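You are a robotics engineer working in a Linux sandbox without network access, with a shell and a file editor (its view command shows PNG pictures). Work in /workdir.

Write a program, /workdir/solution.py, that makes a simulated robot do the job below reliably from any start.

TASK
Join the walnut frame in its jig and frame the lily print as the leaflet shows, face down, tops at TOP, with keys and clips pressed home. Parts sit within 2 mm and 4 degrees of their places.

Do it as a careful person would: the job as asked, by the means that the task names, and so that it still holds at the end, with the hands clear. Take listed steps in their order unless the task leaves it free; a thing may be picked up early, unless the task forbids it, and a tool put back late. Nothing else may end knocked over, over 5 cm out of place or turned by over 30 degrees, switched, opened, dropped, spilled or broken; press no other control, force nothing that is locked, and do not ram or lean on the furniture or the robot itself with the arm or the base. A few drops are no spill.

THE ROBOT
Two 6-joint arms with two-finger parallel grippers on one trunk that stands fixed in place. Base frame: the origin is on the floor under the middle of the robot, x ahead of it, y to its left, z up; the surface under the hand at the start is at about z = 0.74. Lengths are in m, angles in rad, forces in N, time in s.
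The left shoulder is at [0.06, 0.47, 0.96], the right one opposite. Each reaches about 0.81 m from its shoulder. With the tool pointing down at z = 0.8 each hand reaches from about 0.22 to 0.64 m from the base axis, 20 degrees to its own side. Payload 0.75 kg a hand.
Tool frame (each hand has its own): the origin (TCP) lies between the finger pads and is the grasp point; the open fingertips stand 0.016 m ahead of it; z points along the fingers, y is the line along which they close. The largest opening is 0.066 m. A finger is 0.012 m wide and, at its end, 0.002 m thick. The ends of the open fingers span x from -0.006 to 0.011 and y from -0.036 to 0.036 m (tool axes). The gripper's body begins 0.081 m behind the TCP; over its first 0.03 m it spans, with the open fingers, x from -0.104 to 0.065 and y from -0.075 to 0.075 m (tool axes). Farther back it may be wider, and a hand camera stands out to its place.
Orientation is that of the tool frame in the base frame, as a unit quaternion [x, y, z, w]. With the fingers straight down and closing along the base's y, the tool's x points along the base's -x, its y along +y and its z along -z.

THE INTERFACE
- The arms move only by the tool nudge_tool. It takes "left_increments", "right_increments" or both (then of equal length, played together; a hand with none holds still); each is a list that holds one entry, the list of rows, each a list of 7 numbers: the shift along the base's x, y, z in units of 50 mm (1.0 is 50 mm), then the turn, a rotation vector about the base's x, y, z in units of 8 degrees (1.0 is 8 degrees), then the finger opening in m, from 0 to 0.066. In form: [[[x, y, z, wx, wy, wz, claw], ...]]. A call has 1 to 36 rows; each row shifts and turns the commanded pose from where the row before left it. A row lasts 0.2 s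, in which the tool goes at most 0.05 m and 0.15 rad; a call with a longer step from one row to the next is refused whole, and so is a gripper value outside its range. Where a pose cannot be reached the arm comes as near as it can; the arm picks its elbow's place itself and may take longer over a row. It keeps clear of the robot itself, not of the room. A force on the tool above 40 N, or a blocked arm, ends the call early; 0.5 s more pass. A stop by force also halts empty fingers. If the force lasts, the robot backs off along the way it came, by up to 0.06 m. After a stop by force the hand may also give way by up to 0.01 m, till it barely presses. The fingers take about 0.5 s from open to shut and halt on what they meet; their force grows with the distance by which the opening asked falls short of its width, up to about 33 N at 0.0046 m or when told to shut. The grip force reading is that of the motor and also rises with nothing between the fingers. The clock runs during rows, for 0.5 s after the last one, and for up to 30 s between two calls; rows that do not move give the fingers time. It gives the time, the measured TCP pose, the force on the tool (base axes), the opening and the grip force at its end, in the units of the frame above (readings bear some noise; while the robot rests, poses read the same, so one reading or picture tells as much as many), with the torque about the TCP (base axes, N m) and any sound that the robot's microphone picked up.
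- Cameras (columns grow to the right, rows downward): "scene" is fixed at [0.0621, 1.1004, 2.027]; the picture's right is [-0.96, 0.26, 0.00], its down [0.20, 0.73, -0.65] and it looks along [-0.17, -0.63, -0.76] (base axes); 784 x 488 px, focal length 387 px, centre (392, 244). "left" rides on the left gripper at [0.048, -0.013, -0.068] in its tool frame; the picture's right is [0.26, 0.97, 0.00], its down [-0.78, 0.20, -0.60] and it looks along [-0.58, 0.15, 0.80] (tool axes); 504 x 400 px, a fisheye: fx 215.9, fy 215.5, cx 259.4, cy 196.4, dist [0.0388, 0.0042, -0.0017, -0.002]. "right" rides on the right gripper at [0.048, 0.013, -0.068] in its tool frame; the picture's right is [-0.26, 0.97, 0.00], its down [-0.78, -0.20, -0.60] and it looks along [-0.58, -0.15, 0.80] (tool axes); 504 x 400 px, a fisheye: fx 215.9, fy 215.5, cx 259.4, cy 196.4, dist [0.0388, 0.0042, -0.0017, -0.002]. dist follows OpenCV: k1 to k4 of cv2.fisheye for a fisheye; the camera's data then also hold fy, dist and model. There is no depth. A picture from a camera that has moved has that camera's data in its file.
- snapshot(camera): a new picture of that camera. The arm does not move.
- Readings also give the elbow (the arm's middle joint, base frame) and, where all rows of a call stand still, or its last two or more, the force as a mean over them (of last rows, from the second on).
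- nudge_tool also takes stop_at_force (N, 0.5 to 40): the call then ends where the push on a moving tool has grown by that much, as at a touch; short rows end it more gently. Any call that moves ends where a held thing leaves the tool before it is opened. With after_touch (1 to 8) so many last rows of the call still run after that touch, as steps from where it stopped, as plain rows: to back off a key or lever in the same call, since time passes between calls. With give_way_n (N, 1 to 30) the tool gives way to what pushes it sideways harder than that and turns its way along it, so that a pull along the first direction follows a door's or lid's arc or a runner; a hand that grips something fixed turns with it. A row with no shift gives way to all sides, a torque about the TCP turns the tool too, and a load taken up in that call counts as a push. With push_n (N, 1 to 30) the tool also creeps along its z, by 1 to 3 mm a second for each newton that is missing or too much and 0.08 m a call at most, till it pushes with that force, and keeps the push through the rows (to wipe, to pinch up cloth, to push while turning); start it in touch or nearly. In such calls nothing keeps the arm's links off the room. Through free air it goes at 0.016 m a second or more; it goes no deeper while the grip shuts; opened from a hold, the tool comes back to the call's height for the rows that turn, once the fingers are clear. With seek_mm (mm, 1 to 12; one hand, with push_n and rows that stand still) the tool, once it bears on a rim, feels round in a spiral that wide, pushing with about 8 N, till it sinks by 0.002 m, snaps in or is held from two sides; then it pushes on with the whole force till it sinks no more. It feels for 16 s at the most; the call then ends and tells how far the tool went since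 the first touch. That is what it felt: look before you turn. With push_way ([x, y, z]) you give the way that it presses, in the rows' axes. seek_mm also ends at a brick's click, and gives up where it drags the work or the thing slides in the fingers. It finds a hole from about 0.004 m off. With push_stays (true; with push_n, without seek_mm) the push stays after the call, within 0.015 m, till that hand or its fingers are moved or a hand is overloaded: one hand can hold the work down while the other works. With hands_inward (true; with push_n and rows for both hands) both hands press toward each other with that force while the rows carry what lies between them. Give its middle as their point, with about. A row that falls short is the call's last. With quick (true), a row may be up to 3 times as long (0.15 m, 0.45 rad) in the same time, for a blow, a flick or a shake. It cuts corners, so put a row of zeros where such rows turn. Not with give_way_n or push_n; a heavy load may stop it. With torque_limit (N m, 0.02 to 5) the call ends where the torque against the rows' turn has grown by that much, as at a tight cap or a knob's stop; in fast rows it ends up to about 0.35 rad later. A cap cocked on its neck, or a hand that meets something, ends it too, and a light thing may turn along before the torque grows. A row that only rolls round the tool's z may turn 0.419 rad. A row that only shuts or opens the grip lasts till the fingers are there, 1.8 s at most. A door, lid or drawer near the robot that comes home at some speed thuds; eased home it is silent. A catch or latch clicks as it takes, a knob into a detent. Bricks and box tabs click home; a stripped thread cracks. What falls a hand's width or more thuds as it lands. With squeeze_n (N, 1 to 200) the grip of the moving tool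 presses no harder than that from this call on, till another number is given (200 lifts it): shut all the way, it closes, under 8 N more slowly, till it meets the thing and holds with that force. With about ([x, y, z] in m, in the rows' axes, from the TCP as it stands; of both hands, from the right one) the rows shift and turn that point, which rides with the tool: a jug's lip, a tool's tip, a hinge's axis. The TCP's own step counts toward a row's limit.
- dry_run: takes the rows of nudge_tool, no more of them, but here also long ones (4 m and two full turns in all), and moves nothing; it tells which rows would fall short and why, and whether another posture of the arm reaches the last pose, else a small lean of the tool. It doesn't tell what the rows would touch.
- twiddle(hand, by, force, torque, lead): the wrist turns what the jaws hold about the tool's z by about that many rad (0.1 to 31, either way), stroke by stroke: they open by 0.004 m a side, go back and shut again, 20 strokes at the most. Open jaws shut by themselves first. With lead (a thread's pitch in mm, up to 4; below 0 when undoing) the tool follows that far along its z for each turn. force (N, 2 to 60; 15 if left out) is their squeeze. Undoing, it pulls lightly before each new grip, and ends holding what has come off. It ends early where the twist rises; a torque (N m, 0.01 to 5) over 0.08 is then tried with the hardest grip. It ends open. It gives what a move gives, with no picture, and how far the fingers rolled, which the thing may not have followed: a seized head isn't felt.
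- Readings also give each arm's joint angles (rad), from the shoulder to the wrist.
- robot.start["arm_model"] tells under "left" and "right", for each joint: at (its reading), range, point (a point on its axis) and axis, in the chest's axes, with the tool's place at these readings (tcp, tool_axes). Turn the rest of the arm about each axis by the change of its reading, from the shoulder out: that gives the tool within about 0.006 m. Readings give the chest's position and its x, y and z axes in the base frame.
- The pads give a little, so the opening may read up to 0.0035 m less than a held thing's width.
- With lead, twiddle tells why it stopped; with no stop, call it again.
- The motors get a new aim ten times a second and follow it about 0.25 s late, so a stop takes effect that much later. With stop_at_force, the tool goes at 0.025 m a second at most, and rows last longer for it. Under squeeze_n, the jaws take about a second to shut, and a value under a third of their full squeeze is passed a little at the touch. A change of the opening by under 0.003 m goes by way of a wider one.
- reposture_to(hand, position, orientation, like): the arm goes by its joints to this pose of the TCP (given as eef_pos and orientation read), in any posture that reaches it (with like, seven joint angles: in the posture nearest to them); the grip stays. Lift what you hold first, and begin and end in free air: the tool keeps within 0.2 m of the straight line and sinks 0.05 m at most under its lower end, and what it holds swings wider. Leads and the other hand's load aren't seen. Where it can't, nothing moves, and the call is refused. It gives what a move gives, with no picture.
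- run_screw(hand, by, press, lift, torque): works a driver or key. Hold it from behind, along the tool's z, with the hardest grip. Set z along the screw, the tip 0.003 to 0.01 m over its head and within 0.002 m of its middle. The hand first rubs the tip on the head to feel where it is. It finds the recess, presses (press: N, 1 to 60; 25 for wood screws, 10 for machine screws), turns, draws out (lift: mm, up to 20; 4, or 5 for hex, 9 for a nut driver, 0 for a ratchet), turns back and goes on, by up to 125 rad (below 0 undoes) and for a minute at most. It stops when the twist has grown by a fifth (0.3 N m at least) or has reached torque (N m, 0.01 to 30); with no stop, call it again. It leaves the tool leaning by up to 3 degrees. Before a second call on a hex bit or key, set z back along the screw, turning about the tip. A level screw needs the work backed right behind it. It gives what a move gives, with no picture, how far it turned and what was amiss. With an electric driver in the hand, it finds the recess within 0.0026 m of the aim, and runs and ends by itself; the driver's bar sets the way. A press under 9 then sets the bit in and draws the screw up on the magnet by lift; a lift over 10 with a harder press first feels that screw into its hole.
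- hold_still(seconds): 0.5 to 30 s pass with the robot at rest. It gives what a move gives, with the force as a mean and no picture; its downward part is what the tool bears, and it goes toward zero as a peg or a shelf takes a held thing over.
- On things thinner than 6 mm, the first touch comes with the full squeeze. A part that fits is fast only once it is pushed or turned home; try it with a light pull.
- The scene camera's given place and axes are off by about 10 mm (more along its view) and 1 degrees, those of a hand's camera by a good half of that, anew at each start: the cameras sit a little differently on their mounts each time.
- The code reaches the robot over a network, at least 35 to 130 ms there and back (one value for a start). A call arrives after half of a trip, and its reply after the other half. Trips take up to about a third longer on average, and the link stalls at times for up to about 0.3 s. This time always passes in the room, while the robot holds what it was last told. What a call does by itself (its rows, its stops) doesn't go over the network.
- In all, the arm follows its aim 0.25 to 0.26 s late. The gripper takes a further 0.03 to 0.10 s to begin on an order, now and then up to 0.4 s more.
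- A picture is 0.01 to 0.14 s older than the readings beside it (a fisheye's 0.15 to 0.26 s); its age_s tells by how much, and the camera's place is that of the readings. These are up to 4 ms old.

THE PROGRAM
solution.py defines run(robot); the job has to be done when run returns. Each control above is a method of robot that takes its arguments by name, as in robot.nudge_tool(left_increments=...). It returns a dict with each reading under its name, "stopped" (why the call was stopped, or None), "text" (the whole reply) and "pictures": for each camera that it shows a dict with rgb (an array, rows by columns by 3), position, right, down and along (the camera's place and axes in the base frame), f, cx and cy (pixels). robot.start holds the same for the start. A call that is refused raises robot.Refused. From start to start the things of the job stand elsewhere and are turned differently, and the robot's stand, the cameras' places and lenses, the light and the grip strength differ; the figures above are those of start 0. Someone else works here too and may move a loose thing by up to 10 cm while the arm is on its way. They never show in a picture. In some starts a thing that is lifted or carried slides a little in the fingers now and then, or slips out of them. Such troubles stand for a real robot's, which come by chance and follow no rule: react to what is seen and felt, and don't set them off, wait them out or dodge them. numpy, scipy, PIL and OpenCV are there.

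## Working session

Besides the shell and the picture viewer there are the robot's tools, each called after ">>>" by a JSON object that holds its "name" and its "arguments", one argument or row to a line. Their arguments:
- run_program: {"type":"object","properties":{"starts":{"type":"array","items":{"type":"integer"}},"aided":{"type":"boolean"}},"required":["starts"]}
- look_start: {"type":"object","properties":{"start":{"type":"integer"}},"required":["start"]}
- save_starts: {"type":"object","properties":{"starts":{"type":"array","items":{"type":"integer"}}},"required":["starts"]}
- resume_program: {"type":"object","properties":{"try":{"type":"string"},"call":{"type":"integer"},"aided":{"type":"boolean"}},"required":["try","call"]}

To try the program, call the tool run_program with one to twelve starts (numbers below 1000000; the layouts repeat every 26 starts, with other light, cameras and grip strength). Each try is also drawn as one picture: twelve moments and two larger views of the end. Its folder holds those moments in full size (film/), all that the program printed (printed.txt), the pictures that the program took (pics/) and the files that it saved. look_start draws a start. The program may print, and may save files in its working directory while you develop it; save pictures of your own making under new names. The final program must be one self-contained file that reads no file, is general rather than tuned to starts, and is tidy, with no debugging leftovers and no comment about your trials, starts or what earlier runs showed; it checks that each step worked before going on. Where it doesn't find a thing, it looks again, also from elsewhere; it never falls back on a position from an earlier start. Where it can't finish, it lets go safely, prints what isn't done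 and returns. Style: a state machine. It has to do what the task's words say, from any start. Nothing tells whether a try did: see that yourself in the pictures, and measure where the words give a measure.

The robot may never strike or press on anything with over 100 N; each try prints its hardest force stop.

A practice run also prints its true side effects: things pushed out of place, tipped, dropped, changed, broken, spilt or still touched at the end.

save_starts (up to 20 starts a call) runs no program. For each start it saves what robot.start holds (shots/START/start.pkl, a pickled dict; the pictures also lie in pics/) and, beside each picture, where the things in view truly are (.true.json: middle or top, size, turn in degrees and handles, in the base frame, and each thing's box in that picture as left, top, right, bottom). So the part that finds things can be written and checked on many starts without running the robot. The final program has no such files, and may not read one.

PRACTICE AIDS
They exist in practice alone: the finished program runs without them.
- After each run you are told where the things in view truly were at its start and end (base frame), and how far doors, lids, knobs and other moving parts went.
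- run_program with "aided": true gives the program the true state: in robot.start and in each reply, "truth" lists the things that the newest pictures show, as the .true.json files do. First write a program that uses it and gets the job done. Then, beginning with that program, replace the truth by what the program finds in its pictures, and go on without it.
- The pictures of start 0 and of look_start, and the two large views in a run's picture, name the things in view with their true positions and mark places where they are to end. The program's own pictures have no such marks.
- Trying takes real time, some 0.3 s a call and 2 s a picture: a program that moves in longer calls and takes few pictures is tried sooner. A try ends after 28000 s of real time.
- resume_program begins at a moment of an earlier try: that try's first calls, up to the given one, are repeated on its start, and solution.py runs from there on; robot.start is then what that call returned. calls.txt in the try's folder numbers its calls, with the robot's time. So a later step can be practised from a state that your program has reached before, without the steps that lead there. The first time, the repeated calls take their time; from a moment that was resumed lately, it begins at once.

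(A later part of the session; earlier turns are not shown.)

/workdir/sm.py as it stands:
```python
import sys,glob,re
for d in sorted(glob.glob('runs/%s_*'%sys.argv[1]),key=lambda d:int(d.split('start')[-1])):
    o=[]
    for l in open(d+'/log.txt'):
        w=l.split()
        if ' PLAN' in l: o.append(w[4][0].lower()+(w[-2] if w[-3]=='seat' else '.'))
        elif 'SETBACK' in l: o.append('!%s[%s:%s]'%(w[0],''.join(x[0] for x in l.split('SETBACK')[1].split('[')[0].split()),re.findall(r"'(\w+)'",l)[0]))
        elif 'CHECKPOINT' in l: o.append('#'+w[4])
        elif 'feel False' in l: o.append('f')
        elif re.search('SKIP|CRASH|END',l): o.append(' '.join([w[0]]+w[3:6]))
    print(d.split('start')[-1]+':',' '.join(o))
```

```bash
cd /workdir && ls && cat mk.sh && cat exp/drop.py exp/skip.py exp/todo.py exp/e12.py && wc -l src/*.py solution.py && cp -r src bak_src_037
```

```text
__pycache__
bak_src_031
bak_src_033
bak_src_036
cal.pkl
cal2.pkl
cal3.pkl
clipposes.pkl
ed.py
exp
fitfing.py
keyposes.pkl
lay.py
lay2.py
lay3.py
m1.txt
m2.txt
m3.txt
mk.sh
mock.py
mounts.pkl
off.py
p1.py
p10.py
p11.py
p12.py
p13.py
p14.py
p15.py
p16.py
p17.py
p18.py
p19.py
p2.py
p3.py
p4.py
p5.py
p6.py
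p7.py
p8.py
p9.py
pics
runs
sf.py
shapefit.py
sheet.py
shots
sm.py
solution.py
src
start0
t1.py
t10.py
t11.py
t12.py
t13.py
t14.py
t15.py
t16.py
t17.py
t18.py
t19.py
t2.py
t20.py
t21.py
t22.py
t23.py
t24.py
t25.py
t26.py
t27.py
t28.py
t29.py
t3.py
t30.py
t31.py
t32.py
t33.py
t34.py
t35.py
t36.py
t37.py
t38.py
t39.py
t4.py
t40.py
t41.py
t42.py
t43.py
t44.py
t45.py
t46.py
t47.py
t48.py
t49.py
t5.py
t50.py
t51.py
t52.py
t53.py
t54.py
t55.py
t6.py
t60.py
t61.py
t62.py
t63.py
t64.py
t65.py
t66.py
t67.py
t68.py
t69.py
t7.py
t70.py
t71.py
t72.py
t73.py
t74.py
t75.py
t76.py
t77.py
t78.py
t79.py
t8.py
t80.py
t81.py
t82.py
t83.py
t84.py
t85.py
t86.py
t87.py
t88.py
t89.py
t9.py
t90.py
t91.py
t92.py
t93.py
t94.py
t95.py
t96.py
t97.py
t98.py
t99.py
tools.py
tr.py
v
#!/bin/bash
cd /workdir; cat src/*.py exp/devlog.py "$@" > solution.py; python3 -m py_compile solution.py

NUM=int(os.getcwd().split('start')[-1])
if NUM>=1000:
    TODO=(RAIL,);RNG=np.random.default_rng(NUM);DROPPED=set()
    _place=Framer.place
    def _pl2(s):
        job,arm=s.job,s.carrier();n=len(job.fitted)
        if n in DROPPED or arm is not job.right: return _place(s)
        DROPPED.add(n);ld=job.loads[arm];goal=job.seat_targets(RAIL)[0].pose@inv(ld.pose)
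        for k in range(200):
            T=between(arm.tool,goal,RNG.uniform(0,.6));T[2,3]=arm.tool[2,3]+RNG.uniform(0.01,.05);deg=RNG.choice([-1,1])*RNG.uniform(50,68)
            T=turned_about(T,T[:3,3],turn((T@ld.pose)[:3,0],deg))
            if arm.strain(T)<1.5 and clearance(T,.066,job.things(),ld)>.012 and job.travel(arm,T): break
        note('DROP',P(arm.tool@ld.pose),deg,k);arm.set_opening(.066);arm.line(backed(arm.tool,.04));arm.set_opening(0)
        raise Setback('test drop')
    Framer.place=_pl2

PATIENCE=20
_gu=Framer.give_up
def _skip(s):
    bad=next((x for x in s.job.fitted if x not in s.secured),None);S=s.wanted()
    if S is RAIL or STATE['t']>2600 or STATE.get('skips',0)>3 or s.job.unexplored or not(S or bad): return _gu(s)
    STATE['skips']=STATE.get('skips',0)+1;s.attempts=0;note('SKIP',NAMES[bad.shape if bad else S])
    if bad: s.secured.append(bad)
    else: SEATS[:]=[x for x in SEATS if x.shape is not S or x in s.job.fitted]
    if s.carrier(): s.job.put_down(s.carrier())
    return State.CHOOSE
Framer.give_up=_skip
_ch=Framer.choose
Framer.choose=lambda s:State.RETURN_JIG if STATE['t']>2500 else _ch(s)
TODO=(RAIL,KEY,PANE,PRINT,BACK,CLIP)

def wrap(cls,name,f):
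    o=getattr(cls,name)
    def w(s,*a,**k):
        r=o(s,*a,**k);f(s,r,*a);return r
    setattr(cls,name,w)
wrap(Job,'misfit',lambda s,r,*a:note('  misfit',D(r,pose())))
wrap(Job,'touch',lambda s,r,*a:note('  touch',r*1e3))
wrap(Job,'note_parts',lambda s,r,S,v:note('FOUND',NAMES[S],[np.round(b.middle*1e3).astype(int).tolist() for b in s.loose if b.shape is S]))
_tl=Job.track_load
def _tl2(s,arm,view):
    ld=s.loads[arm];g=view.tool@ld.pose
    try: _tl(s,arm,view)
    finally:
        if ld.shape is not RAIL:
            class f: pose=view.tool@ld.pose;score=view.overlap(ld.shape,pose);count=0
            logfit('track_load',ld.shape,g,[view],f)
Job.track_load=_tl2
_fe=Arm.feel_in
def _fe2(s,T,*a):
    c=STATE['calls'];r=_fe(s,T,*a);note('  feel',r,STATE['calls']-c,D(s.tool,T));return r
Arm.feel_in=_fe2
def _sb(s,m): Exception.__init__(s,m);note('SETBACK',m,[sys._getframe(i).f_code.co_name for i in(1,2,3)])
Setback.__init__=_sb
def _ck(s,n): a=s.job.left;a.play([a.aim]);save(s.job,n)
wrap(Framer,'secure',lambda s,r:_ck(s,str(len(s.secured))))
wrap(Framer,'survey',lambda s,r:_ck(s,'0'))
def run(robot):
    job,res=make(robot,Job);f=Framer(robot,job)
    if res: f.calibrated=list(job.arms);f.secured=list(job.fitted)
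    SEATS[:]=[s for S in TODO for s in ALLSEATS if s.shape is S]
    try: f.run(State.CHOOSE if res else State.CALIBRATE)
    except Exception as e: note('CRASH',traceback.format_exc()[-700:]);print(repr(e))
    note('END',len(f.secured))
   166 src/a_kin.py
   223 src/b_shape.py
   347 src/c_vision.py
   286 src/d_arm.py
   216 src/e_plan.py
   232 src/f_find.py
   377 src/g_bench.py
   473 src/h_job.py
   170 src/i_run.py
  2648 solution.py
  5138 total
```

>>> {"name": "run_program", "arguments": {
  "starts": [58,59,51,43,31,40,1014,1026,1015,1020,1034,1038],
  "aided": true
}}

```text
start 58: the program ran to its end; ended at 1743 s after 967 calls; force stops 0; side effects: none; picture: runs/037_start58/film.png
truly, at the start (base frame, m): mitred rail middle [0.623, -0.215, 0.763], turned 2.0 degrees; mitred rail middle [0.626, -0.275, 0.763], turned 2.0 degrees; mitred rail middle [0.628, -0.335, 0.763], turned 2.0 degrees; mitred rail middle [0.555, -0.51, 0.752], turned -16.0 degrees; acrylic pane middle [0.545, 0.299, 0.831], turned -90.0 degrees; lily pond print middle [0.61, 0.299, 0.831], turned -90.0 degrees; hardboard back middle [0.677, 0.299, 0.831], turned -90.0 degrees; dovetail key middle [0.425, 0.421, 0.748], turned -37.0 degrees; retaining clip middle [0.479, 0.374, 0.761], turned -90.0 degrees; dovetail key middle [0.42, 0.324, 0.759], turned -45.0 degrees; retaining clip middle [0.514, 0.33, 0.758], turned -111.0 degrees; dovetail key middle [0.446, 0.278, 0.759], turned 134.0 degrees; retaining clip middle [0.512, 0.252, 0.761], turned 100.0 degrees; dovetail key middle [0.366, 0.171, 0.746], turned -151.0 degrees; retaining clip middle [0.473, 0.179, 0.747], turned -60.0 degrees; squaring jig middle [0.55, -0.016, 0.755], turned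 -90.0 degrees
truly, at the end (base frame, m): mitred rail middle [0.641, -0.045, 0.769], turned 89.0 degrees; mitred rail middle [0.552, 0.048, 0.769], turned 179.0 degrees; mitred rail middle [0.548, -0.133, 0.769], turned -1.0 degrees; mitred rail middle [0.46, -0.041, 0.769], turned -91.0 degrees; hardboard back middle [0.55, -0.043, 0.78], turned -91.0 degrees; dovetail key middle [0.64, -0.136, 0.773], turned 179.0 degrees; retaining clip middle [0.552, 0.043, 0.783], turned 178.0 degrees; dovetail key middle [0.461, 0.051, 0.773], turned 180.0 degrees; retaining clip middle [0.636, -0.045, 0.783], turned 88.0 degrees; dovetail key middle [0.457, -0.132, 0.773], turned 88.0 degrees; retaining clip middle [0.465, -0.041, 0.783], turned -91.0 degrees; retaining clip middle [0.548, -0.128, 0.783], turned -1.0 degrees; sheet board middle [0.505, 0.301, 0.756], turned -89.0 degrees; moulding board middle [0.627, -0.305, 0.745], turned -88.0 degrees

start 59: the program ran to its end; ended at 795 s after 463 calls; force stops 3, the hardest at 40 N; side effects: none; picture: runs/037_start59/film.png
truly, at the start (base frame, m): mitred rail middle [0.545, -0.291, 0.763], turned 0.0 degrees; mitred rail middle [0.565, -0.23, 0.752], turned -1.0 degrees; mitred rail middle [0.54, -0.555, 0.752], turned 12.0 degrees; mitred rail middle [0.493, -0.407, 0.763], turned -10.0 degrees; acrylic pane middle [0.547, 0.249, 0.831], turned -90.0 degrees; lily pond print middle [0.61, 0.249, 0.831], turned -90.0 degrees; hardboard back middle [0.676, 0.249, 0.831], turned -90.0 degrees; dovetail key middle [0.346, 0.36, 0.748], turned -178.0 degrees; retaining clip middle [0.43, 0.416, 0.747], turned 96.0 degrees; dovetail key middle [0.362, 0.26, 0.748], turned -162.0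 degrees; retaining clip middle [0.517, 0.299, 0.758], turned -128.0 degrees; dovetail key middle [0.409, 0.244, 0.759], turned -155.0 degrees; retaining clip middle [0.478, 0.224, 0.761], turned -90.0 degrees; dovetail key middle [0.42, 0.174, 0.759], turned -45.0 degrees; retaining clip middle [0.478, 0.174, 0.761], turned -90.0 degrees; squaring jig middle [0.55, -0.066, 0.755], turned -90.0 degrees
truly, at the end (base frame, m): mitred rail middle [0.641, -0.069, 0.769], turned 88.0 degrees; mitred rail middle [0.554, 0.025, 0.769], turned 178.0 degrees; mitred rail middle [0.515, -0.605, 0.752], turned 10.0 degrees; mitred rail middle [0.46, -0.062, 0.769], turned -92.0 degrees; acrylic pane middle [0.547, 0.249, 0.831], turned -90.0 degrees; lily pond print middle [0.61, 0.249, 0.831], turned -90.0 degrees; hardboard back middle [0.676, 0.249, 0.831], turned -90.0 degrees; retaining clip middle [0.478, 0.224, 0.761], turned -90.0 degrees; dovetail key middle [0.42, 0.174, 0.759], turned -45.0 degrees; retaining clip middle [0.478, 0.174, 0.761], turned -90.0 degrees; moulding board middle [0.545, -0.381, 0.745], turned -90.0 degrees; sheet board middle [0.545, 0.249, 0.756], turned -90.0 degrees
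Gave up: a part has been moved. Not done: rail x 1, key x 4, pane x 1, print x 1, back x 1, clip x 4.

start 51: the program ran to its end; ended at 1494 s after 799 calls; force stops 0; side effects: none; picture: runs/037_start51/film.png
truly, at the start (base frame, m): mitred rail middle [0.422, -0.492, 0.752], turned 170.0 degrees; mitred rail middle [0.479, -0.278, 0.763], turned -7.0 degrees; mitred rail middle [0.471, -0.338, 0.763], turned -7.0 degrees; mitred rail middle [0.464, -0.397, 0.763], turned -7.0 degrees; acrylic pane middle [0.497, 0.299, 0.831], turned -90.0 degrees; lily pond print middle [0.56, 0.299, 0.831], turned -90.0 degrees; hardboard back middle [0.626, 0.299, 0.831], turned -90.0 degrees; dovetail key middle [0.352, 0.454, 0.748], turned -169.0 degrees; retaining clip middle [0.463, 0.439, 0.747], turned -48.0 degrees; dovetail key middle [0.37, 0.324, 0.759], turned -45.0 degrees; retaining clip middle [0.429, 0.324, 0.761], turned -90.0 degrees; dovetail key middle [0.392, 0.271, 0.759], turned 46.0 degrees; retaining clip middle [0.468, 0.283, 0.756], turned 30.0 degrees; dovetail key middle [0.298, 0.205, 0.748], turned 40.0 degrees; retaining clip middle [0.437, 0.183, 0.753], turned 176.0 degrees; squaring jig middle [0.5, -0.016, 0.755], turned -90.0 degrees
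truly, at the end (base frame, m): mitred rail middle [0.592, -0.03, 0.769], turned 88.0 degrees; mitred rail middle [0.498, -0.117, 0.769], turned -2.0 degrees; mitred rail middle [0.504, 0.064, 0.769], turned 178.0 degrees; mitred rail middle [0.411, -0.023, 0.769], turned -92.0 degrees; lily pond print middle [0.501, -0.026, 0.776], turned -92.0 degrees; hardboard back middle [0.501, -0.027, 0.78], turned -92.0 degrees; dovetail key middle [0.589, -0.121, 0.773], turned 178.0 degrees; retaining clip middle [0.416, -0.023, 0.783], turned -92.0 degrees; dovetail key middle [0.407, -0.114, 0.773], turned -92.0 degrees; retaining clip middle [0.504, 0.059, 0.783], turned 178.0 degrees; dovetail key middle [0.413, 0.068, 0.773], turned 178.0 degrees; retaining clip middle [0.587, -0.03, 0.783], turned 88.0 degrees; dovetail key middle [0.596, 0.062, 0.773], turned 87.0 degrees; retaining clip middle [0.498, -0.112, 0.783], turned -2.0 degrees; moulding board middle [0.475, -0.308, 0.745], turned -97.0 degrees; sheet board middle [0.497, 0.298, 0.756], turned -90.0 degrees

start 43: the program ran to its end; ended at 2002 s after 1301 calls; force stops 0; side effects: none; picture: runs/037_start43/film.png
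truly, at the start (base frame, m): mitred rail middle [0.434, -0.498, 0.763], turned -169.0 degrees; mitred rail middle [0.548, -0.276, 0.763], turned -175.0 degrees; mitred rail middle [0.509, -0.425, 0.763], turned 13.0 degrees; mitred rail middle [0.595, -0.523, 0.752], turned 8.0 degrees; acrylic pane middle [0.547, 0.251, 0.831], turned -90.0 degrees; lily pond print middle [0.611, 0.251, 0.831], turned -90.0 degrees; hardboard back middle [0.677, 0.25, 0.831], turned -90.0 degrees; dovetail key middle [0.439, 0.36, 0.759], turned -88.0 degrees; retaining clip middle [0.48, 0.327, 0.761], turned -90.0 degrees; dovetail key middle [0.399, 0.277, 0.759], turned 64.0 degrees; dovetail key middle [0.421, 0.227, 0.759], turned -45.0 degrees; retaining clip middle [0.443, 0.244, 0.756], turned 20.0 degrees; dovetail key middle [0.344, 0.152, 0.748], turned 0.0 degrees; retaining clip middle [0.515, 0.115, 0.747], turned -9.0 degrees; sheet board middle [0.546, 0.251, 0.756], turned -90.0 degrees; squaring jig middle [0.55, -0.066, 0.755], turned -90.0 degrees
truly, at the end (base frame, m): mitred rail middle [0.549, -0.158, 0.769], turned -2.0 degrees; mitred rail middle [0.642, -0.071, 0.769], turned 88.0 degrees; mitred rail middle [0.462, -0.064, 0.769], turned -92.0 degrees; mitred rail middle [0.555, 0.023, 0.769], turned 178.0 degrees; acrylic pane middle [0.579, 0.025, 0.782], turned -74.0 degrees; lily pond print middle [0.597, -0.023, 0.785], turned -79.0 degrees; hardboard back middle [0.641, 0.244, 0.831], turned -94.0 degrees; dovetail key middle [0.463, 0.027, 0.773], turned 178.0 degrees; retaining clip middle [0.538, 0.011, 0.792], turned 23.0 degrees; dovetail key middle [0.64, -0.162, 0.773], turned -2.0 degrees; retaining clip middle [0.503, -0.066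, 0.769], turned 165.0 degrees; retaining clip middle [0.499, 0.125, 0.745], turned 113.0 degrees; moulding board middle [0.502, -0.396, 0.745], turned -77.0 degrees; sheet board middle [0.51, 0.254, 0.756], turned -94.0 degrees

start 31: the program ran to its end; ended at 1780 s after 977 calls; force stops 0; side effects: none; picture: runs/037_start31/film.png
truly, at the start (base frame, m): mitred rail middle [0.603, -0.262, 0.763], turned 6.0 degrees; mitred rail middle [0.609, -0.321, 0.763], turned 6.0 degrees; mitred rail middle [0.616, -0.381, 0.763], turned 6.0 degrees; mitred rail middle [0.532, -0.561, 0.752], turned -158.0 degrees; acrylic pane middle [0.547, 0.249, 0.831], turned -90.0 degrees; lily pond print middle [0.61, 0.249, 0.831], turned -90.0 degrees; hardboard back middle [0.676, 0.249, 0.831], turned -90.0 degrees; dovetail key middle [0.427, 0.396, 0.748], turned 18.0 degrees; retaining clip middle [0.518, 0.332, 0.756], turned 2.0 degrees; dovetail key middle [0.346, 0.3, 0.748], turned 134.0 degrees; retaining clip middle [0.479, 0.274, 0.761], turned -90.0 degrees; dovetail key middle [0.344, 0.224, 0.748], turned 169.0 degrees; retaining clip middle [0.479, 0.224, 0.761], turned -90.0 degrees; dovetail key middle [0.366, 0.186, 0.748], turned 111.0 degrees; retaining clip middle [0.509, 0.163, 0.758], turned 179.0 degrees; sheet board middle [0.545, 0.249, 0.756], turned -90.0 degrees
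truly, at the end (base frame, m): mitred rail middle [0.574, -0.172, 0.769], turned -1.0 degrees; mitred rail middle [0.666, -0.083, 0.769], turned 89.0 degrees; mitred rail middle [0.577, 0.009, 0.769], turned 179.0 degrees; mitred rail middle [0.485, -0.08, 0.769], turned -91.0 degrees; hardboard back middle [0.575, -0.082, 0.78], turned -91.0 degrees; dovetail key middle [0.665, -0.175, 0.773], turned 179.0 degrees; retaining clip middle [0.49, -0.08, 0.783], turned -90.0 degrees; dovetail key middle [0.485, 0.012, 0.773], turned 0.0 degrees; retaining clip middle [0.577, 0.004, 0.783], turned 179.0 degrees; retaining clip middle [0.661, -0.083, 0.783], turned 88.0 degrees; dovetail key middle [0.482, -0.171, 0.773], turned 89.0 degrees; retaining clip middle [0.574, -0.167, 0.783], turned -1.0 degrees; sheet board middle [0.506, 0.25, 0.756], turned -89.0 degrees; moulding board middle [0.613, -0.351, 0.745], turned -84.0 degrees

start 40: the program ran to its end; ended at 2366 s after 1455 calls; force stops 0; side effects: none; picture: runs/037_start40/film.png
truly, at the start (base frame, m): mitred rail middle [0.521, -0.275, 0.763], turned -7.0 degrees; mitred rail middle [0.514, -0.334, 0.763], turned -7.0 degrees; mitred rail middle [0.506, -0.394, 0.763], turned -7.0 degrees; mitred rail middle [0.566, -0.484, 0.763], turned 9.0 degrees; acrylic pane middle [0.547, 0.249, 0.831], turned -90.0 degrees; lily pond print middle [0.61, 0.249, 0.831], turned -90.0 degrees; hardboard back middle [0.676, 0.249, 0.831], turned -90.0 degrees; dovetail key middle [0.339, 0.325, 0.748], turned -132.0 degrees; retaining clip middle [0.477, 0.361, 0.753], turned -2.0 degrees; dovetail key middle [0.369, 0.287, 0.746], turned 62.0 degrees; retaining clip middle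 [0.478, 0.274, 0.761], turned -90.0 degrees; dovetail key middle [0.355, 0.207, 0.748], turned -157.0 degrees; retaining clip middle [0.478, 0.224, 0.761], turned -90.0 degrees; dovetail key middle [0.405, 0.096, 0.748], turned -122.0 degrees; retaining clip middle [0.519, 0.16, 0.756], turned -176.0 degrees; squaring jig middle [0.55, -0.066, 0.755], turned -90.0 degrees
truly, at the end (base frame, m): mitred rail middle [0.547, -0.156, 0.769], turned -3.0 degrees; mitred rail middle [0.642, -0.071, 0.769], turned 87.0 degrees; mitred rail middle [0.557, 0.024, 0.769], turned 177.0 degrees; mitred rail middle [0.462, -0.061, 0.769], turned -93.0 degrees; hardboard back middle [0.551, -0.067, 0.78], turned -93.0 degrees; dovetail key middle [0.465, 0.03, 0.773], turned -3.0 degrees; retaining clip middle [0.467, -0.061, 0.783], turned -93.0 degrees; dovetail key middle [0.455, -0.152, 0.773], turned 87.0 degrees; retaining clip middle [0.556, 0.019, 0.783], turned 177.0 degrees; dovetail key middle [0.638, -0.163, 0.773], turned 177.0 degrees; dovetail key middle [0.648, 0.02, 0.773], turned 86.0 degrees; retaining clip middle [0.482, 0.162, 0.756], turned -173.0 degrees; moulding board middle [0.51, -0.364, 0.745], turned -97.0 degrees; sheet board middle [0.506, 0.251, 0.756], turned -89.0 degrees

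start 1014: the program ran to its end; ended at 599 s after 345 calls; force stops 0; side effects: none; picture: runs/037_start1014/film.png
truly, at the start (base frame, m): mitred rail middle [0.516, -0.542, 0.752], turned -23.0 degrees; mitred rail middle [0.549, -0.291, 0.763], turned -174.0 degrees; mitred rail middle [0.515, -0.412, 0.763], turned -13.0 degrees; mitred rail middle [0.501, -0.471, 0.763], turned -13.0 degrees; acrylic pane middle [0.497, 0.249, 0.831], turned -90.0 degrees; lily pond print middle [0.56, 0.249, 0.831], turned -90.0 degrees; hardboard back middle [0.626, 0.249, 0.831], turned -90.0 degrees; dovetail key middle [0.325, 0.35, 0.748], turned 138.0 degrees; retaining clip middle [0.445, 0.31, 0.761], turned 69.0 degrees; dovetail key middle [0.342, 0.278, 0.759], turned -57.0 degrees; retaining clip middle [0.428, 0.274, 0.761], turned -90.0 degrees; dovetail key middle [0.325, 0.229, 0.748], turned -126.0 degrees; retaining clip middle [0.428, 0.224, 0.761], turned -90.0 degrees; dovetail key middle [0.406, 0.143, 0.759], turned 131.0 degrees; retaining clip middle [0.465, 0.154, 0.758], turned -22.0 degrees; moulding board middle [0.522, -0.383, 0.745], turned -103.0 degrees
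truly, at the end (base frame, m): mitred rail middle [0.506, 0.022, 0.769], turned 178.0 degrees; mitred rail middle [0.594, -0.071, 0.769], turned 88.0 degrees; mitred rail middle [0.5, -0.158, 0.769], turned -2.0 degrees; mitred rail middle [0.413, -0.065, 0.769], turned -92.0 degrees; acrylic pane middle [0.497, 0.249, 0.831], turned -90.0 degrees; lily pond print middle [0.56, 0.249, 0.831], turned -90.0 degrees; hardboard back middle [0.626, 0.249, 0.831], turned -90.0 degrees; dovetail key middle [0.325, 0.35, 0.748], turned 138.0 degrees; retaining clip middle [0.445, 0.31, 0.761], turned 69.0 degrees; dovetail key middle [0.342, 0.278, 0.759], turned -57.0 degrees; retaining clip middle [0.428, 0.274, 0.761], turned -90.0 degrees; dovetail key middle [0.325, 0.229, 0.748], turned -126.0 degrees; retaining clip middle [0.428, 0.224, 0.761], turned -90.0 degrees; dovetail key middle [0.406, 0.143, 0.759], turned 131.0 degrees; retaining clip middle [0.465, 0.154, 0.758], turned -22.0 degrees; moulding board middle [0.522, -0.383, 0.745], turned -103.0 degrees

start 1026: the program ran to its end; ended at 838 s after 485 calls; force stops 0; side effects: none; picture: runs/037_start1026/film.png
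truly, at the start (base frame, m): mitred rail middle [0.555, -0.312, 0.763], turned -5.0 degrees; mitred rail middle [0.549, -0.372, 0.763], turned -5.0 degrees; mitred rail middle [0.543, -0.431, 0.763], turned -5.0 degrees; mitred rail middle [0.606, -0.563, 0.759], turned -150.0 degrees; acrylic pane middle [0.497, 0.199, 0.831], turned -90.0 degrees; lily pond print middle [0.56, 0.199, 0.831], turned -90.0 degrees; hardboard back middle [0.626, 0.199, 0.831], turned -90.0 degrees; dovetail key middle [0.304, 0.308, 0.748], turned -151.0 degrees; retaining clip middle [0.41, 0.326, 0.745], turned -87.0 degrees; dovetail key middle [0.315, 0.237, 0.748], turned -134.0 degrees; retaining clip middle [0.428, 0.224, 0.761], turned -90.0 degrees; dovetail key middle [0.308, 0.159, 0.748], turned -159.0 degrees; retaining clip middle [0.428, 0.174, 0.761], turned -90.0 degrees; dovetail key middle [0.347, 0.141, 0.759], turned 99.0 degrees; retaining clip middle [0.375, 0.049, 0.745], turned 22.0 degrees; squaring jig middle [0.5, -0.116, 0.755], turned -90.0 degrees
truly, at the end (base frame, m): mitred rail middle [0.499, -0.207, 0.769], turned -2.0 degrees; mitred rail middle [0.592, -0.12, 0.769], turned 88.0 degrees; mitred rail middle [0.411, -0.114, 0.769], turned -92.0 degrees; mitred rail middle [0.504, -0.026, 0.769], turned 178.0 degrees; acrylic pane middle [0.497, 0.199, 0.831], turned -90.0 degrees; lily pond print middle [0.56, 0.199, 0.831], turned -90.0 degrees; hardboard back middle [0.626, 0.199, 0.831], turned -90.0 degrees; dovetail key middle [0.304, 0.308, 0.748], turned -151.0 degrees; retaining clip middle [0.41, 0.326, 0.745], turned -87.0 degrees; dovetail key middle [0.315, 0.237, 0.748], turned -134.0 degrees; retaining clip middle [0.428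, 0.224, 0.761], turned -90.0 degrees; dovetail key middle [0.308, 0.159, 0.748], turned -159.0 degrees; retaining clip middle [0.428, 0.174, 0.761], turned -90.0 degrees; dovetail key middle [0.347, 0.141, 0.759], turned 99.0 degrees; retaining clip middle [0.375, 0.049, 0.745], turned 22.0 degrees; moulding board middle [0.546, -0.401, 0.745], turned -95.0 degrees

start 1015: the program ran to its end; ended at 767 s after 395 calls; force stops 0; side effects: none; picture: runs/037_start1015/film.png
truly, at the start (base frame, m): mitred rail middle [0.456, -0.275, 0.763], turned -171.0 degrees; mitred rail middle [0.54, -0.334, 0.763], turned 10.0 degrees; mitred rail middle [0.481, -0.489, 0.763], turned 104.0 degrees; mitred rail middle [0.632, -0.501, 0.759], turned -11.0 degrees; acrylic pane middle [0.547, 0.249, 0.831], turned -90.0 degrees; lily pond print middle [0.61, 0.249, 0.831], turned -90.0 degrees; hardboard back middle [0.676, 0.249, 0.831], turned -90.0 degrees; dovetail key middle [0.425, 0.369, 0.748], turned 121.0 degrees; retaining clip middle [0.488, 0.37, 0.749], turned 119.0 degrees; dovetail key middle [0.355, 0.304, 0.748], turned -57.0 degrees; retaining clip middle [0.478, 0.274, 0.761], turned -90.0 degrees; dovetail key middle [0.425, 0.256, 0.759], turned -131.0 degrees; retaining clip middle [0.478, 0.224, 0.761], turned -90.0 degrees; dovetail key middle [0.454, 0.126, 0.748], turned -27.0 degrees; retaining clip middle [0.5, 0.114, 0.747], turned -161.0 degrees; squaring jig middle [0.55, -0.066, 0.755], turned -90.0 degrees
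truly, at the end (base frame, m): mitred rail middle [0.459, -0.066, 0.769], turned -90.0 degrees; mitred rail middle [0.537, -0.306, 0.763], turned 19.0 degrees; mitred rail middle [0.478, -0.405, 0.763], turned 170.0 degrees; mitred rail middle [0.371, -0.065, 0.752], turned -93.0 degrees; acrylic pane middle [0.547, 0.249, 0.831], turned -90.0 degrees; lily pond print middle [0.61, 0.249, 0.831], turned -90.0 degrees; hardboard back middle [0.676, 0.249, 0.831], turned -90.0 degrees; dovetail key middle [0.425, 0.369, 0.748], turned 121.0 degrees; retaining clip middle [0.488, 0.37, 0.749], turned 119.0 degrees; dovetail key middle [0.355, 0.304, 0.748], turned -57.0 degrees; retaining clip middle [0.478, 0.274, 0.761], turned -90.0 degrees; dovetail key middle [0.425, 0.256, 0.759], turned -131.0 degrees; retaining clip middle [0.478, 0.224, 0.761], turned -90.0 degrees; dovetail key middle [0.454, 0.126, 0.748], turned -27.0 degrees; retaining clip middle [0.5, 0.114, 0.747], turned -161.0 degrees; moulding board middle [0.545, -0.363, 0.745], turned -80.0 degrees
Gave up: the jig is not where it was. Not done: rail x 3.

start 1020: the program ran to its end; ended at 1496 s after 697 calls; force stops 0; side effects: none; picture: runs/037_start1020/film.png
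truly, at the start (base frame, m): mitred rail middle [0.624, -0.215, 0.763], turned 2.0 degrees; mitred rail middle [0.626, -0.275, 0.763], turned 2.0 degrees; mitred rail middle [0.628, -0.335, 0.763], turned 2.0 degrees; mitred rail middle [0.555, -0.51, 0.752], turned -16.0 degrees; acrylic pane middle [0.545, 0.299, 0.831], turned -90.0 degrees; lily pond print middle [0.61, 0.299, 0.831], turned -90.0 degrees; hardboard back middle [0.676, 0.299, 0.831], turned -90.0 degrees; dovetail key middle [0.425, 0.421, 0.748], turned -37.0 degrees; retaining clip middle [0.478, 0.374, 0.761], turned -90.0 degrees; dovetail key middle [0.42, 0.324, 0.759], turned -45.0 degrees; retaining clip middle [0.514, 0.331, 0.758], turned -111.0 degrees; dovetail key middle [0.446, 0.278, 0.759], turned 134.0 degrees; retaining clip middle [0.512, 0.252, 0.761], turned 100.0 degrees; dovetail key middle [0.366, 0.171, 0.746], turned -151.0 degrees; retaining clip middle [0.473, 0.179, 0.747], turned -60.0 degrees; sheet board middle [0.545, 0.299, 0.756], turned -90.0 degrees
truly, at the end (base frame, m): mitred rail middle [0.46, -0.047, 0.769], turned -90.0 degrees; mitred rail middle [0.735, -0.022, 0.757], turned 115.0 degrees; mitred rail middle [0.621, -0.203, 0.782], turned -107.0 degrees; mitred rail middle [0.551, 0.043, 0.769], turned 180.0 degrees; acrylic pane middle [0.545, 0.299, 0.831], turned -90.0 degrees; lily pond print middle [0.61, 0.299, 0.831], turned -90.0 degrees; hardboard back middle [0.676, 0.299, 0.831], turned -90.0 degrees; dovetail key middle [0.425, 0.421, 0.748], turned -37.0 degrees; retaining clip middle [0.478, 0.374, 0.761], turned -90.0 degrees; retaining clip middle [0.514, 0.331, 0.758], turned -111.0 degrees; retaining clip middle [0.473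, 0.179, 0.747], turned -60.0 degrees; sheet board middle [0.545, 0.299, 0.756], turned -90.0 degrees; moulding board middle [0.627, -0.305, 0.745], turned -88.0 degrees
Gave up: there is no way to take hold of a part. Not done: rail x 2.

start 1034: the program ran to its end; ended at 1179 s after 726 calls; force stops 1, the hardest at 40 N; side effects: none; picture: runs/037_start1034/film.png
truly, at the start (base frame, m): mitred rail middle [0.511, -0.281, 0.763], turned -169.0 degrees; mitred rail middle [0.467, -0.377, 0.763], turned 22.0 degrees; mitred rail middle [0.489, -0.433, 0.763], turned 22.0 degrees; mitred rail middle [0.557, -0.532, 0.758], turned 32.0 degrees; acrylic pane middle [0.447, 0.249, 0.831], turned -90.0 degrees; lily pond print middle [0.51, 0.249, 0.831], turned -90.0 degrees; hardboard back middle [0.576, 0.249, 0.831], turned -90.0 degrees; dovetail key middle [0.338, 0.375, 0.748], turned 4.0 degrees; retaining clip middle [0.4, 0.388, 0.747], turned -180.0 degrees; dovetail key middle [0.275, 0.269, 0.748], turned 97.0 degrees; retaining clip middle [0.418, 0.279, 0.758], turned 160.0 degrees; dovetail key middle [0.307, 0.221, 0.759], turned 156.0 degrees; retaining clip middle [0.378, 0.224, 0.761], turned -90.0 degrees; dovetail key middle [0.265, 0.181, 0.748], turned 128.0 degrees; retaining clip middle [0.401, 0.165, 0.761], turned 78.0 degrees; sheet board middle [0.445, 0.249, 0.756], turned -90.0 degrees
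truly, at the end (base frame, m): mitred rail middle [0.361, -0.063, 0.769], turned -90.0 degrees; mitred rail middle [0.467, -0.184, 0.776], turned -24.0 degrees; mitred rail middle [0.369, -0.052, 0.793], turned -91.0 degrees; mitred rail middle [0.557, -0.532, 0.758], turned 32.0 degrees; acrylic pane middle [0.447, 0.249, 0.831], turned -90.0 degrees; lily pond print middle [0.51, 0.249, 0.831], turned -90.0 degrees; hardboard back middle [0.576, 0.249, 0.831], turned -90.0 degrees; dovetail key middle [0.338, 0.375, 0.748], turned 4.0 degrees; retaining clip middle [0.4, 0.388, 0.747], turned -180.0 degrees; dovetail key middle [0.275, 0.269, 0.748], turned 97.0 degrees; retaining clip middle [0.418, 0.279, 0.758], turned 160.0 degrees; dovetail key middle [0.307, 0.221, 0.759], turned 156.0 degrees; retaining clip middle [0.378, 0.224, 0.761], turned -90.0 degrees; dovetail key middle [0.265, 0.181, 0.748], turned 128.0 degrees; retaining clip middle [0.401, 0.165, 0.761], turned 78.0 degrees; moulding board middle [0.478, -0.405, 0.745], turned -68.0 degrees
Gave up: a rail does not sink into the jig. Not done: rail x 4.

start 1038: the program ran to its end; ended at 564 s after 293 calls; force stops 0; side effects: none; picture: runs/037_start1038/film.png
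truly, at the start (base frame, m): mitred rail middle [0.654, -0.198, 0.758], turned -3.0 degrees; mitred rail middle [0.545, -0.301, 0.763], turned 0.0 degrees; mitred rail middle [0.545, -0.361, 0.763], turned 0.0 degrees; mitred rail middle [0.512, -0.505, 0.759], turned 115.0 degrees; acrylic pane middle [0.547, 0.299, 0.831], turned -90.0 degrees; lily pond print middle [0.61, 0.299, 0.831], turned -90.0 degrees; hardboard back middle [0.676, 0.299, 0.831], turned -90.0 degrees; dovetail key middle [0.366, 0.386, 0.748], turned -28.0 degrees; retaining clip middle [0.494, 0.446, 0.749], turned -178.0 degrees; dovetail key middle [0.42, 0.324, 0.759], turned -45.0 degrees; retaining clip middle [0.507, 0.315, 0.761], turned 63.0 degrees; dovetail key middle [0.433, 0.243, 0.759], turned 177.0 degrees; retaining clip middle [0.516, 0.268, 0.758], turned -18.0 degrees; dovetail key middle [0.449, 0.161, 0.748], turned -107.0 degrees; retaining clip middle [0.483, 0.196, 0.761], turned -8.0 degrees; squaring jig middle [0.55, -0.016, 0.755], turned -90.0 degrees
truly, at the end (base frame, m): mitred rail middle [0.654, -0.197, 0.758], turned -3.0 degrees; mitred rail middle [0.362, -0.039, 0.752], turned -90.0 degrees; mitred rail middle [0.527, -0.37, 0.768], turned -2.0 degrees; mitred rail middle [0.501, -0.419, 0.768], turned -1.0 degrees; acrylic pane middle [0.547, 0.299, 0.831], turned -90.0 degrees; lily pond print middle [0.61, 0.299, 0.831], turned -90.0 degrees; hardboard back middle [0.676, 0.299, 0.831], turned -90.0 degrees; dovetail key middle [0.366, 0.386, 0.748], turned -28.0 degrees; retaining clip middle [0.494, 0.446, 0.749], turned -178.0 degrees; dovetail key middle [0.42, 0.324, 0.759], turned -45.0 degrees; retaining clip middle [0.507, 0.315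, 0.761], turned 63.0 degrees; dovetail key middle [0.433, 0.243, 0.759], turned 177.0 degrees; retaining clip middle [0.516, 0.268, 0.758], turned -18.0 degrees; dovetail key middle [0.449, 0.161, 0.748], turned -107.0 degrees; retaining clip middle [0.483, 0.196, 0.761], turned -8.0 degrees; moulding board middle [0.545, -0.331, 0.745], turned -90.0 degrees
Gave up: the jig is not where it was. Not done: rail x 4.
```

```bash
cd /workdir && python3 sm.py 037
```

```text
31: #0 r0 #1 r. r1 r1 #2 r2 #3 r3 #4 k4 #5 k. k7 #6 k. k6 f #7 !772[apinwiw:study] k. k5 #8 p8 #9 p9 #10 b10 #11 c12 #12 c. c11 #13 c. !1419[tfdncoapae:close_on] c. c14 #14 c. c13 !1634[aphstfitf:hover] c13 #15 1780 END 15
40: #0 r0 #1 r1 #2 r2 #3 r3 #4 k4 #5 k. k. k7 #6 k. k6 #7 k. k5 #8 p8 #9 p9 #10 b10 #11 c12 #12 c. c11 !1344[apinh:secure] !1398[apinh:secure] !1453[apinh:secure] !1506[apinh:secure] !1564[apinh:secure] !1615[apinh:secure] !1669[apinh:secure] !1726[apinh:secure] !1779[apinh:secure] !1834[apinh:secure] !1890[apinh:secure] !1941[apinh:secure] !1998[apinh:secure] !2052[apinh:secure] !2106[apinh:secure] !2167[apinh:secure] !2219[apinh:secure] !2276[apinh:secure] !2330[apinh:secure] 2330 SKIP CLIP 2366 END 12
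43: #0 r0 #1 r. r1 r1 #2 r. r2 #3 r3 #4 k4 #5 k. k7 #6 k. k6 #7 !796[apinwiw:study] k. k5 #8 p8 !959[asinitfaisb:watch_sheet] !967[asinitfaisb:watch_sheet] !974[asinitfaisb:watch_sheet] !981[asinitfaisb:watch_sheet] !988[asinitfaisb:watch_sheet] !996[asinitfaisb:watch_sheet] !1003[asinitfaisb:watch_sheet] !1010[asinitfaisb:watch_sheet] !1017[asinitfaisb:watch_sheet] !1024[asinitfaisb:watch_sheet] !1032[asinitfaisb:watch_sheet] !1039[asinitfaisb:watch_sheet] !1046[asinitfaisb:watch_sheet] !1053[asinitfaisb:watch_sheet] !1060[asinitfaisb:watch_sheet] !1068[asinitfaisb:watch_sheet] !1075[asinitfaisb:watch_sheet] !1082[asinitfaisb:watch_sheet] !1089[asinitfaisb:watch_sheet] !1096[asinitfaisb:watch_sheet] 1096 SKIP PANE #n1 !1117[tinwtthoap:fetch] p9 !1143[asinitfaisb:watch_sheet] !1154[asinitfaisb:watch_sheet] !1163[asinitfaisb:watch_sheet] !1170[asinitfaisb:watch_sheet] !1178[asinitfaisb:watch_sheet] !1185[asinitfaisb:watch_sheet] !1192[asinitfaisb:watch_sheet] !1199[asinitfaisb:watch_sheet] !1206[asinitfaisb:watch_sheet] !1214[asinitfaisb:watch_sheet] !1221[asinitfaisb:watch_sheet] !1228[asinitfaisb:watch_sheet] !1235[asinitfaisb:watch_sheet] !1242[asinitfaisb:watch_sheet] !1250[asinitfaisb:watch_sheet] !1257[asinitfaisb:watch_sheet] !1264[asinitfaisb:watch_sheet] !1271[asinitfaisb:watch_sheet] !1279[asinitfaisb:watch_sheet] 1279 SKIP PRINT #n2 !1330[tinwtthoap:fetch] #n3 !1333[tinwtthoap:fetch] #n4 !1338[tinwtthoap:fetch] #n5 !1343[tinwtthoap:fetch] #n6 !1348[tinwtthoap:fetch] #n7 !1352[tinwtthoap:fetch] #n8 !1357[tinwtthoap:fetch] #n9 !1362[tinwtthoap:fetch] #n10 !1366[tinwtthoap:fetch] #n11 !1371[tinwtthoap:fetch] #n12 !1375[tinwtthoap:fetch] #n13 !1381[tinwtthoap:fetch] #n14 !1385[tinwtthoap:fetch] #n15 !1390[tinwtthoap:fetch] #n16 !1394[tinwtthoap:fetch] #n17 !1399[tinwtthoap:fetch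] #n18 !1404[tinwtthoap:fetch] #n19 !1408[tinwtthoap:fetch] #n20 !1413[tinwtthoap:fetch] #n21 !1418[tinwtthoap:fetch] 1418 SKIP BACK !1446[tinwtthoap:fetch] !1460[apinwiw:study] #n22 !1484[tinwtthoap:fetch] c12 f !1562[tjinwiw:track_jig] !1569[tjinwiw:track_jig] c12 !1626[apinwiw:study] !1647[tjinwiw:track_jig] !1667[apinh:secure] c11 #n23 !1699[tinwtthoap:fetch] c11 !1740[aphstfitf:hover] c14 !1813[tjinwiw:track_jig] !1820[tjinwiw:track_jig] c11 !1870[trafnw:go] !1874[trafnw:go] !1879[aphstfitf:hover] !1888[aphstfitf:hover] c14 !1942[aphstfitf:hover] 1957 SKIP CLIP !1964[tjinwiw:track_jig] !1997[tjinwiw:track_jig] 2002 END 8
51: #0 r0 #1 r. r1 r1 #2 r2 #3 r3 #4 k4 #5 k. k7 #6 k. k6 #7 k. k5 #8 p8 #9 p9 #10 b10 #11 c12 #12 c11 #13 c. c14 #14 c. c13 c13 #15 1494 END 15
58: #0 r0 #1 r. r1 r1 #2 r. !320[aphbm:grip] r2 #3 !393[apinwiw:study] r3 #4 k4 #5 k. k7 #6 k. k6 #7 k. k5 #8 p8 #9 p9 #10 b10 #11 c12 #12 #n1 !1233[tinwtthoap:fetch] c11 #13 c. c14 #14 #n2 !1447[tinwtthoap:fetch] c. !1474[tfhmsotwtap:close_on] c. !1508[tfhmsotwtap:close_on] !1545[tinwtthoap:fetch] c. c. c13 #15 1743 END 15
59: #0 r0 !129[aphbm:grip] r0 #1 r. r1 r1 #2 r2 #3 !392[apinwiw:study] #n1 !419[tinwtthoap:fetch] #n2 !432[tinwtthoap:fetch] #n3 !453[trawsoiw:play] #n4 !470[tinwtthoap:fetch] #n5 !482[tinwtthoap:fetch] #n6 !495[trawsoiw:play] #n7 !507[tinwtthoap:fetch] #n8 !518[tinwtthoap:fetch] #n9 !561[tinwtthoap:fetch] #n10 !569[tinwtthoap:fetch] #n11 !576[tinwtthoap:fetch] #n12 !619[tinwtthoap:fetch] #n13 !631[tinwtthoap:fetch] #n14 !645[tinwtthoap:fetch] #n15 !673[trawsoiw:play] #n16 !688[tinwtthoap:fetch] #n17 !700[tinwtthoap:fetch] #n18 !740[tinwtthoap:fetch] r. !763[aphbm:grip] 795 END 3
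1014: #0 r0 !141[td:_pl2] !143[aphsootf:check_hold] r0 #1 !249[apinwiw:study] r1 !311[td:_pl2] !312[aphsootf:check_hold] r1 #2 r2 !415[td:_pl2] !417[aphsootf:check_hold] r2 #3 r3 !506[td:_pl2] !507[aphsootf:check_hold] r3 #4 599 END 4
1015: #0 r0 !163[td:_pl2] !193[apinitfaisb:track_load] !197[apinitfaisb:track_load] !210[apinitfaisb:track_load] !229[apinwiw:study] r0 !282[tjinwiw:track_jig] r0 !348[tjinwiw:track_jig] !351[tjinwiw:track_jig] #1 r. !380[td:_pl2] !382[aphsootf:check_hold] r1 !427[tjinwiw:track_jig] !431[tjinwiw:track_jig] r1 !488[tjinwiw:track_jig] !492[tjinwiw:track_jig] r1 !548[tjinwiw:track_jig] !552[tjinwiw:track_jig] r1 !608[tjinwiw:track_jig] !612[tjinwiw:track_jig] r1 !670[tjinwiw:track_jig] !674[tjinwiw:track_jig] r1 !732[tjinwiw:track_jig] !737[tjinwiw:track_jig] !763[tjinwiw:track_jig] 767 END 1
1020: #0 r0 !143[td:_pl2] !145[aphsootf:check_hold] r. !216[trawsoiw:play] !228[apinwiw:study] r. r0 #1 r. !424[td:_pl2] !425[aphsootf:check_hold] !447[apinwiw:study] r. r. !545[aphbm:grip] !556[apinwiw:study] !586[apinwiw:study] !614[apinwiw:study] !652[apinwiw:study] r. r1 r1 #2 !810[apinwiw:study] !845[apinwiw:study] !882[apinwiw:study] !929[apinwiw:study] !968[apinwiw:study] r. !1041[td:_pl2] !1043[aphsootf:check_hold] !1069[apinwiw:study] #n1 !1122[tinwtthoap:fetch] #n2 !1131[tinwtthoap:fetch] !1167[apinwiw:study] #n3 !1214[trafnw:go] !1229[apinwiw:study] #n4 !1274[tinwtthoap:fetch] !1291[apinwiw:study] #n5 !1336[tinwtthoap:fetch] !1363[apinwiw:study] #n6 !1404[trafnw:go] !1420[apinwiw:study] #n7 !1460[tinwtthoap:fetch] 1496 END 2
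1026: #0 r0 !141[td:_pl2] !143[aphsootf:check_hold] r0 #1 r1 !287[trawsoiw:play] !288[aphsootf:check_hold] r1 !336[td:_pl2] !372[apinh:secure] !382[apinwiw:study] !413[apinwiw:study] #n1 !457[tinwtthoap:fetch] !476[apinwiw:study] r1 #2 r2 !583[td:_pl2] !584[aphsootf:check_hold] r. r2 #3 r3 !719[td:_pl2] !721[aphsootf:check_hold] r3 #4 838 END 4
1034: #0 r0 !143[td:_pl2] !144[aphsootf:check_hold] r0 !278[aphstfitf:hover] r0 !408[trawsoiw:play] !417[aphstfitf:hover] r0 !556[aphstfitf:hover] !581[apinwiw:study] r0 !658[aphstfitf:hover] r0 !784[ardnsitj:lower_rail] r0 !904[ardnsitj:lower_rail] r0 !1048[ardnsitj:lower_rail] !1051[trafnw:go] !1055[trafnw:go] !1060[trafnw:go] r0 !1167[ardnsitj:lower_rail] 1179 END 0
1038: #0 r0 !145[td:_pl2] !176[apinitfaisb:track_load] !179[apinitfaisb:track_load] !192[apinitfaisb:track_load] !210[apinwiw:study] r0 !278[tjinwiw:track_jig] !282[tjinwiw:track_jig] !314[apinwiw:study] r0 !370[tjinwiw:track_jig] !374[tjinwiw:track_jig] r0 !430[tjinwiw:track_jig] !433[tjinwiw:track_jig] r0 !487[tjinwiw:track_jig] !491[tjinwiw:track_jig] r0 !546[tjinwiw:track_jig] !550[tjinwiw:track_jig] 564 END 0
```

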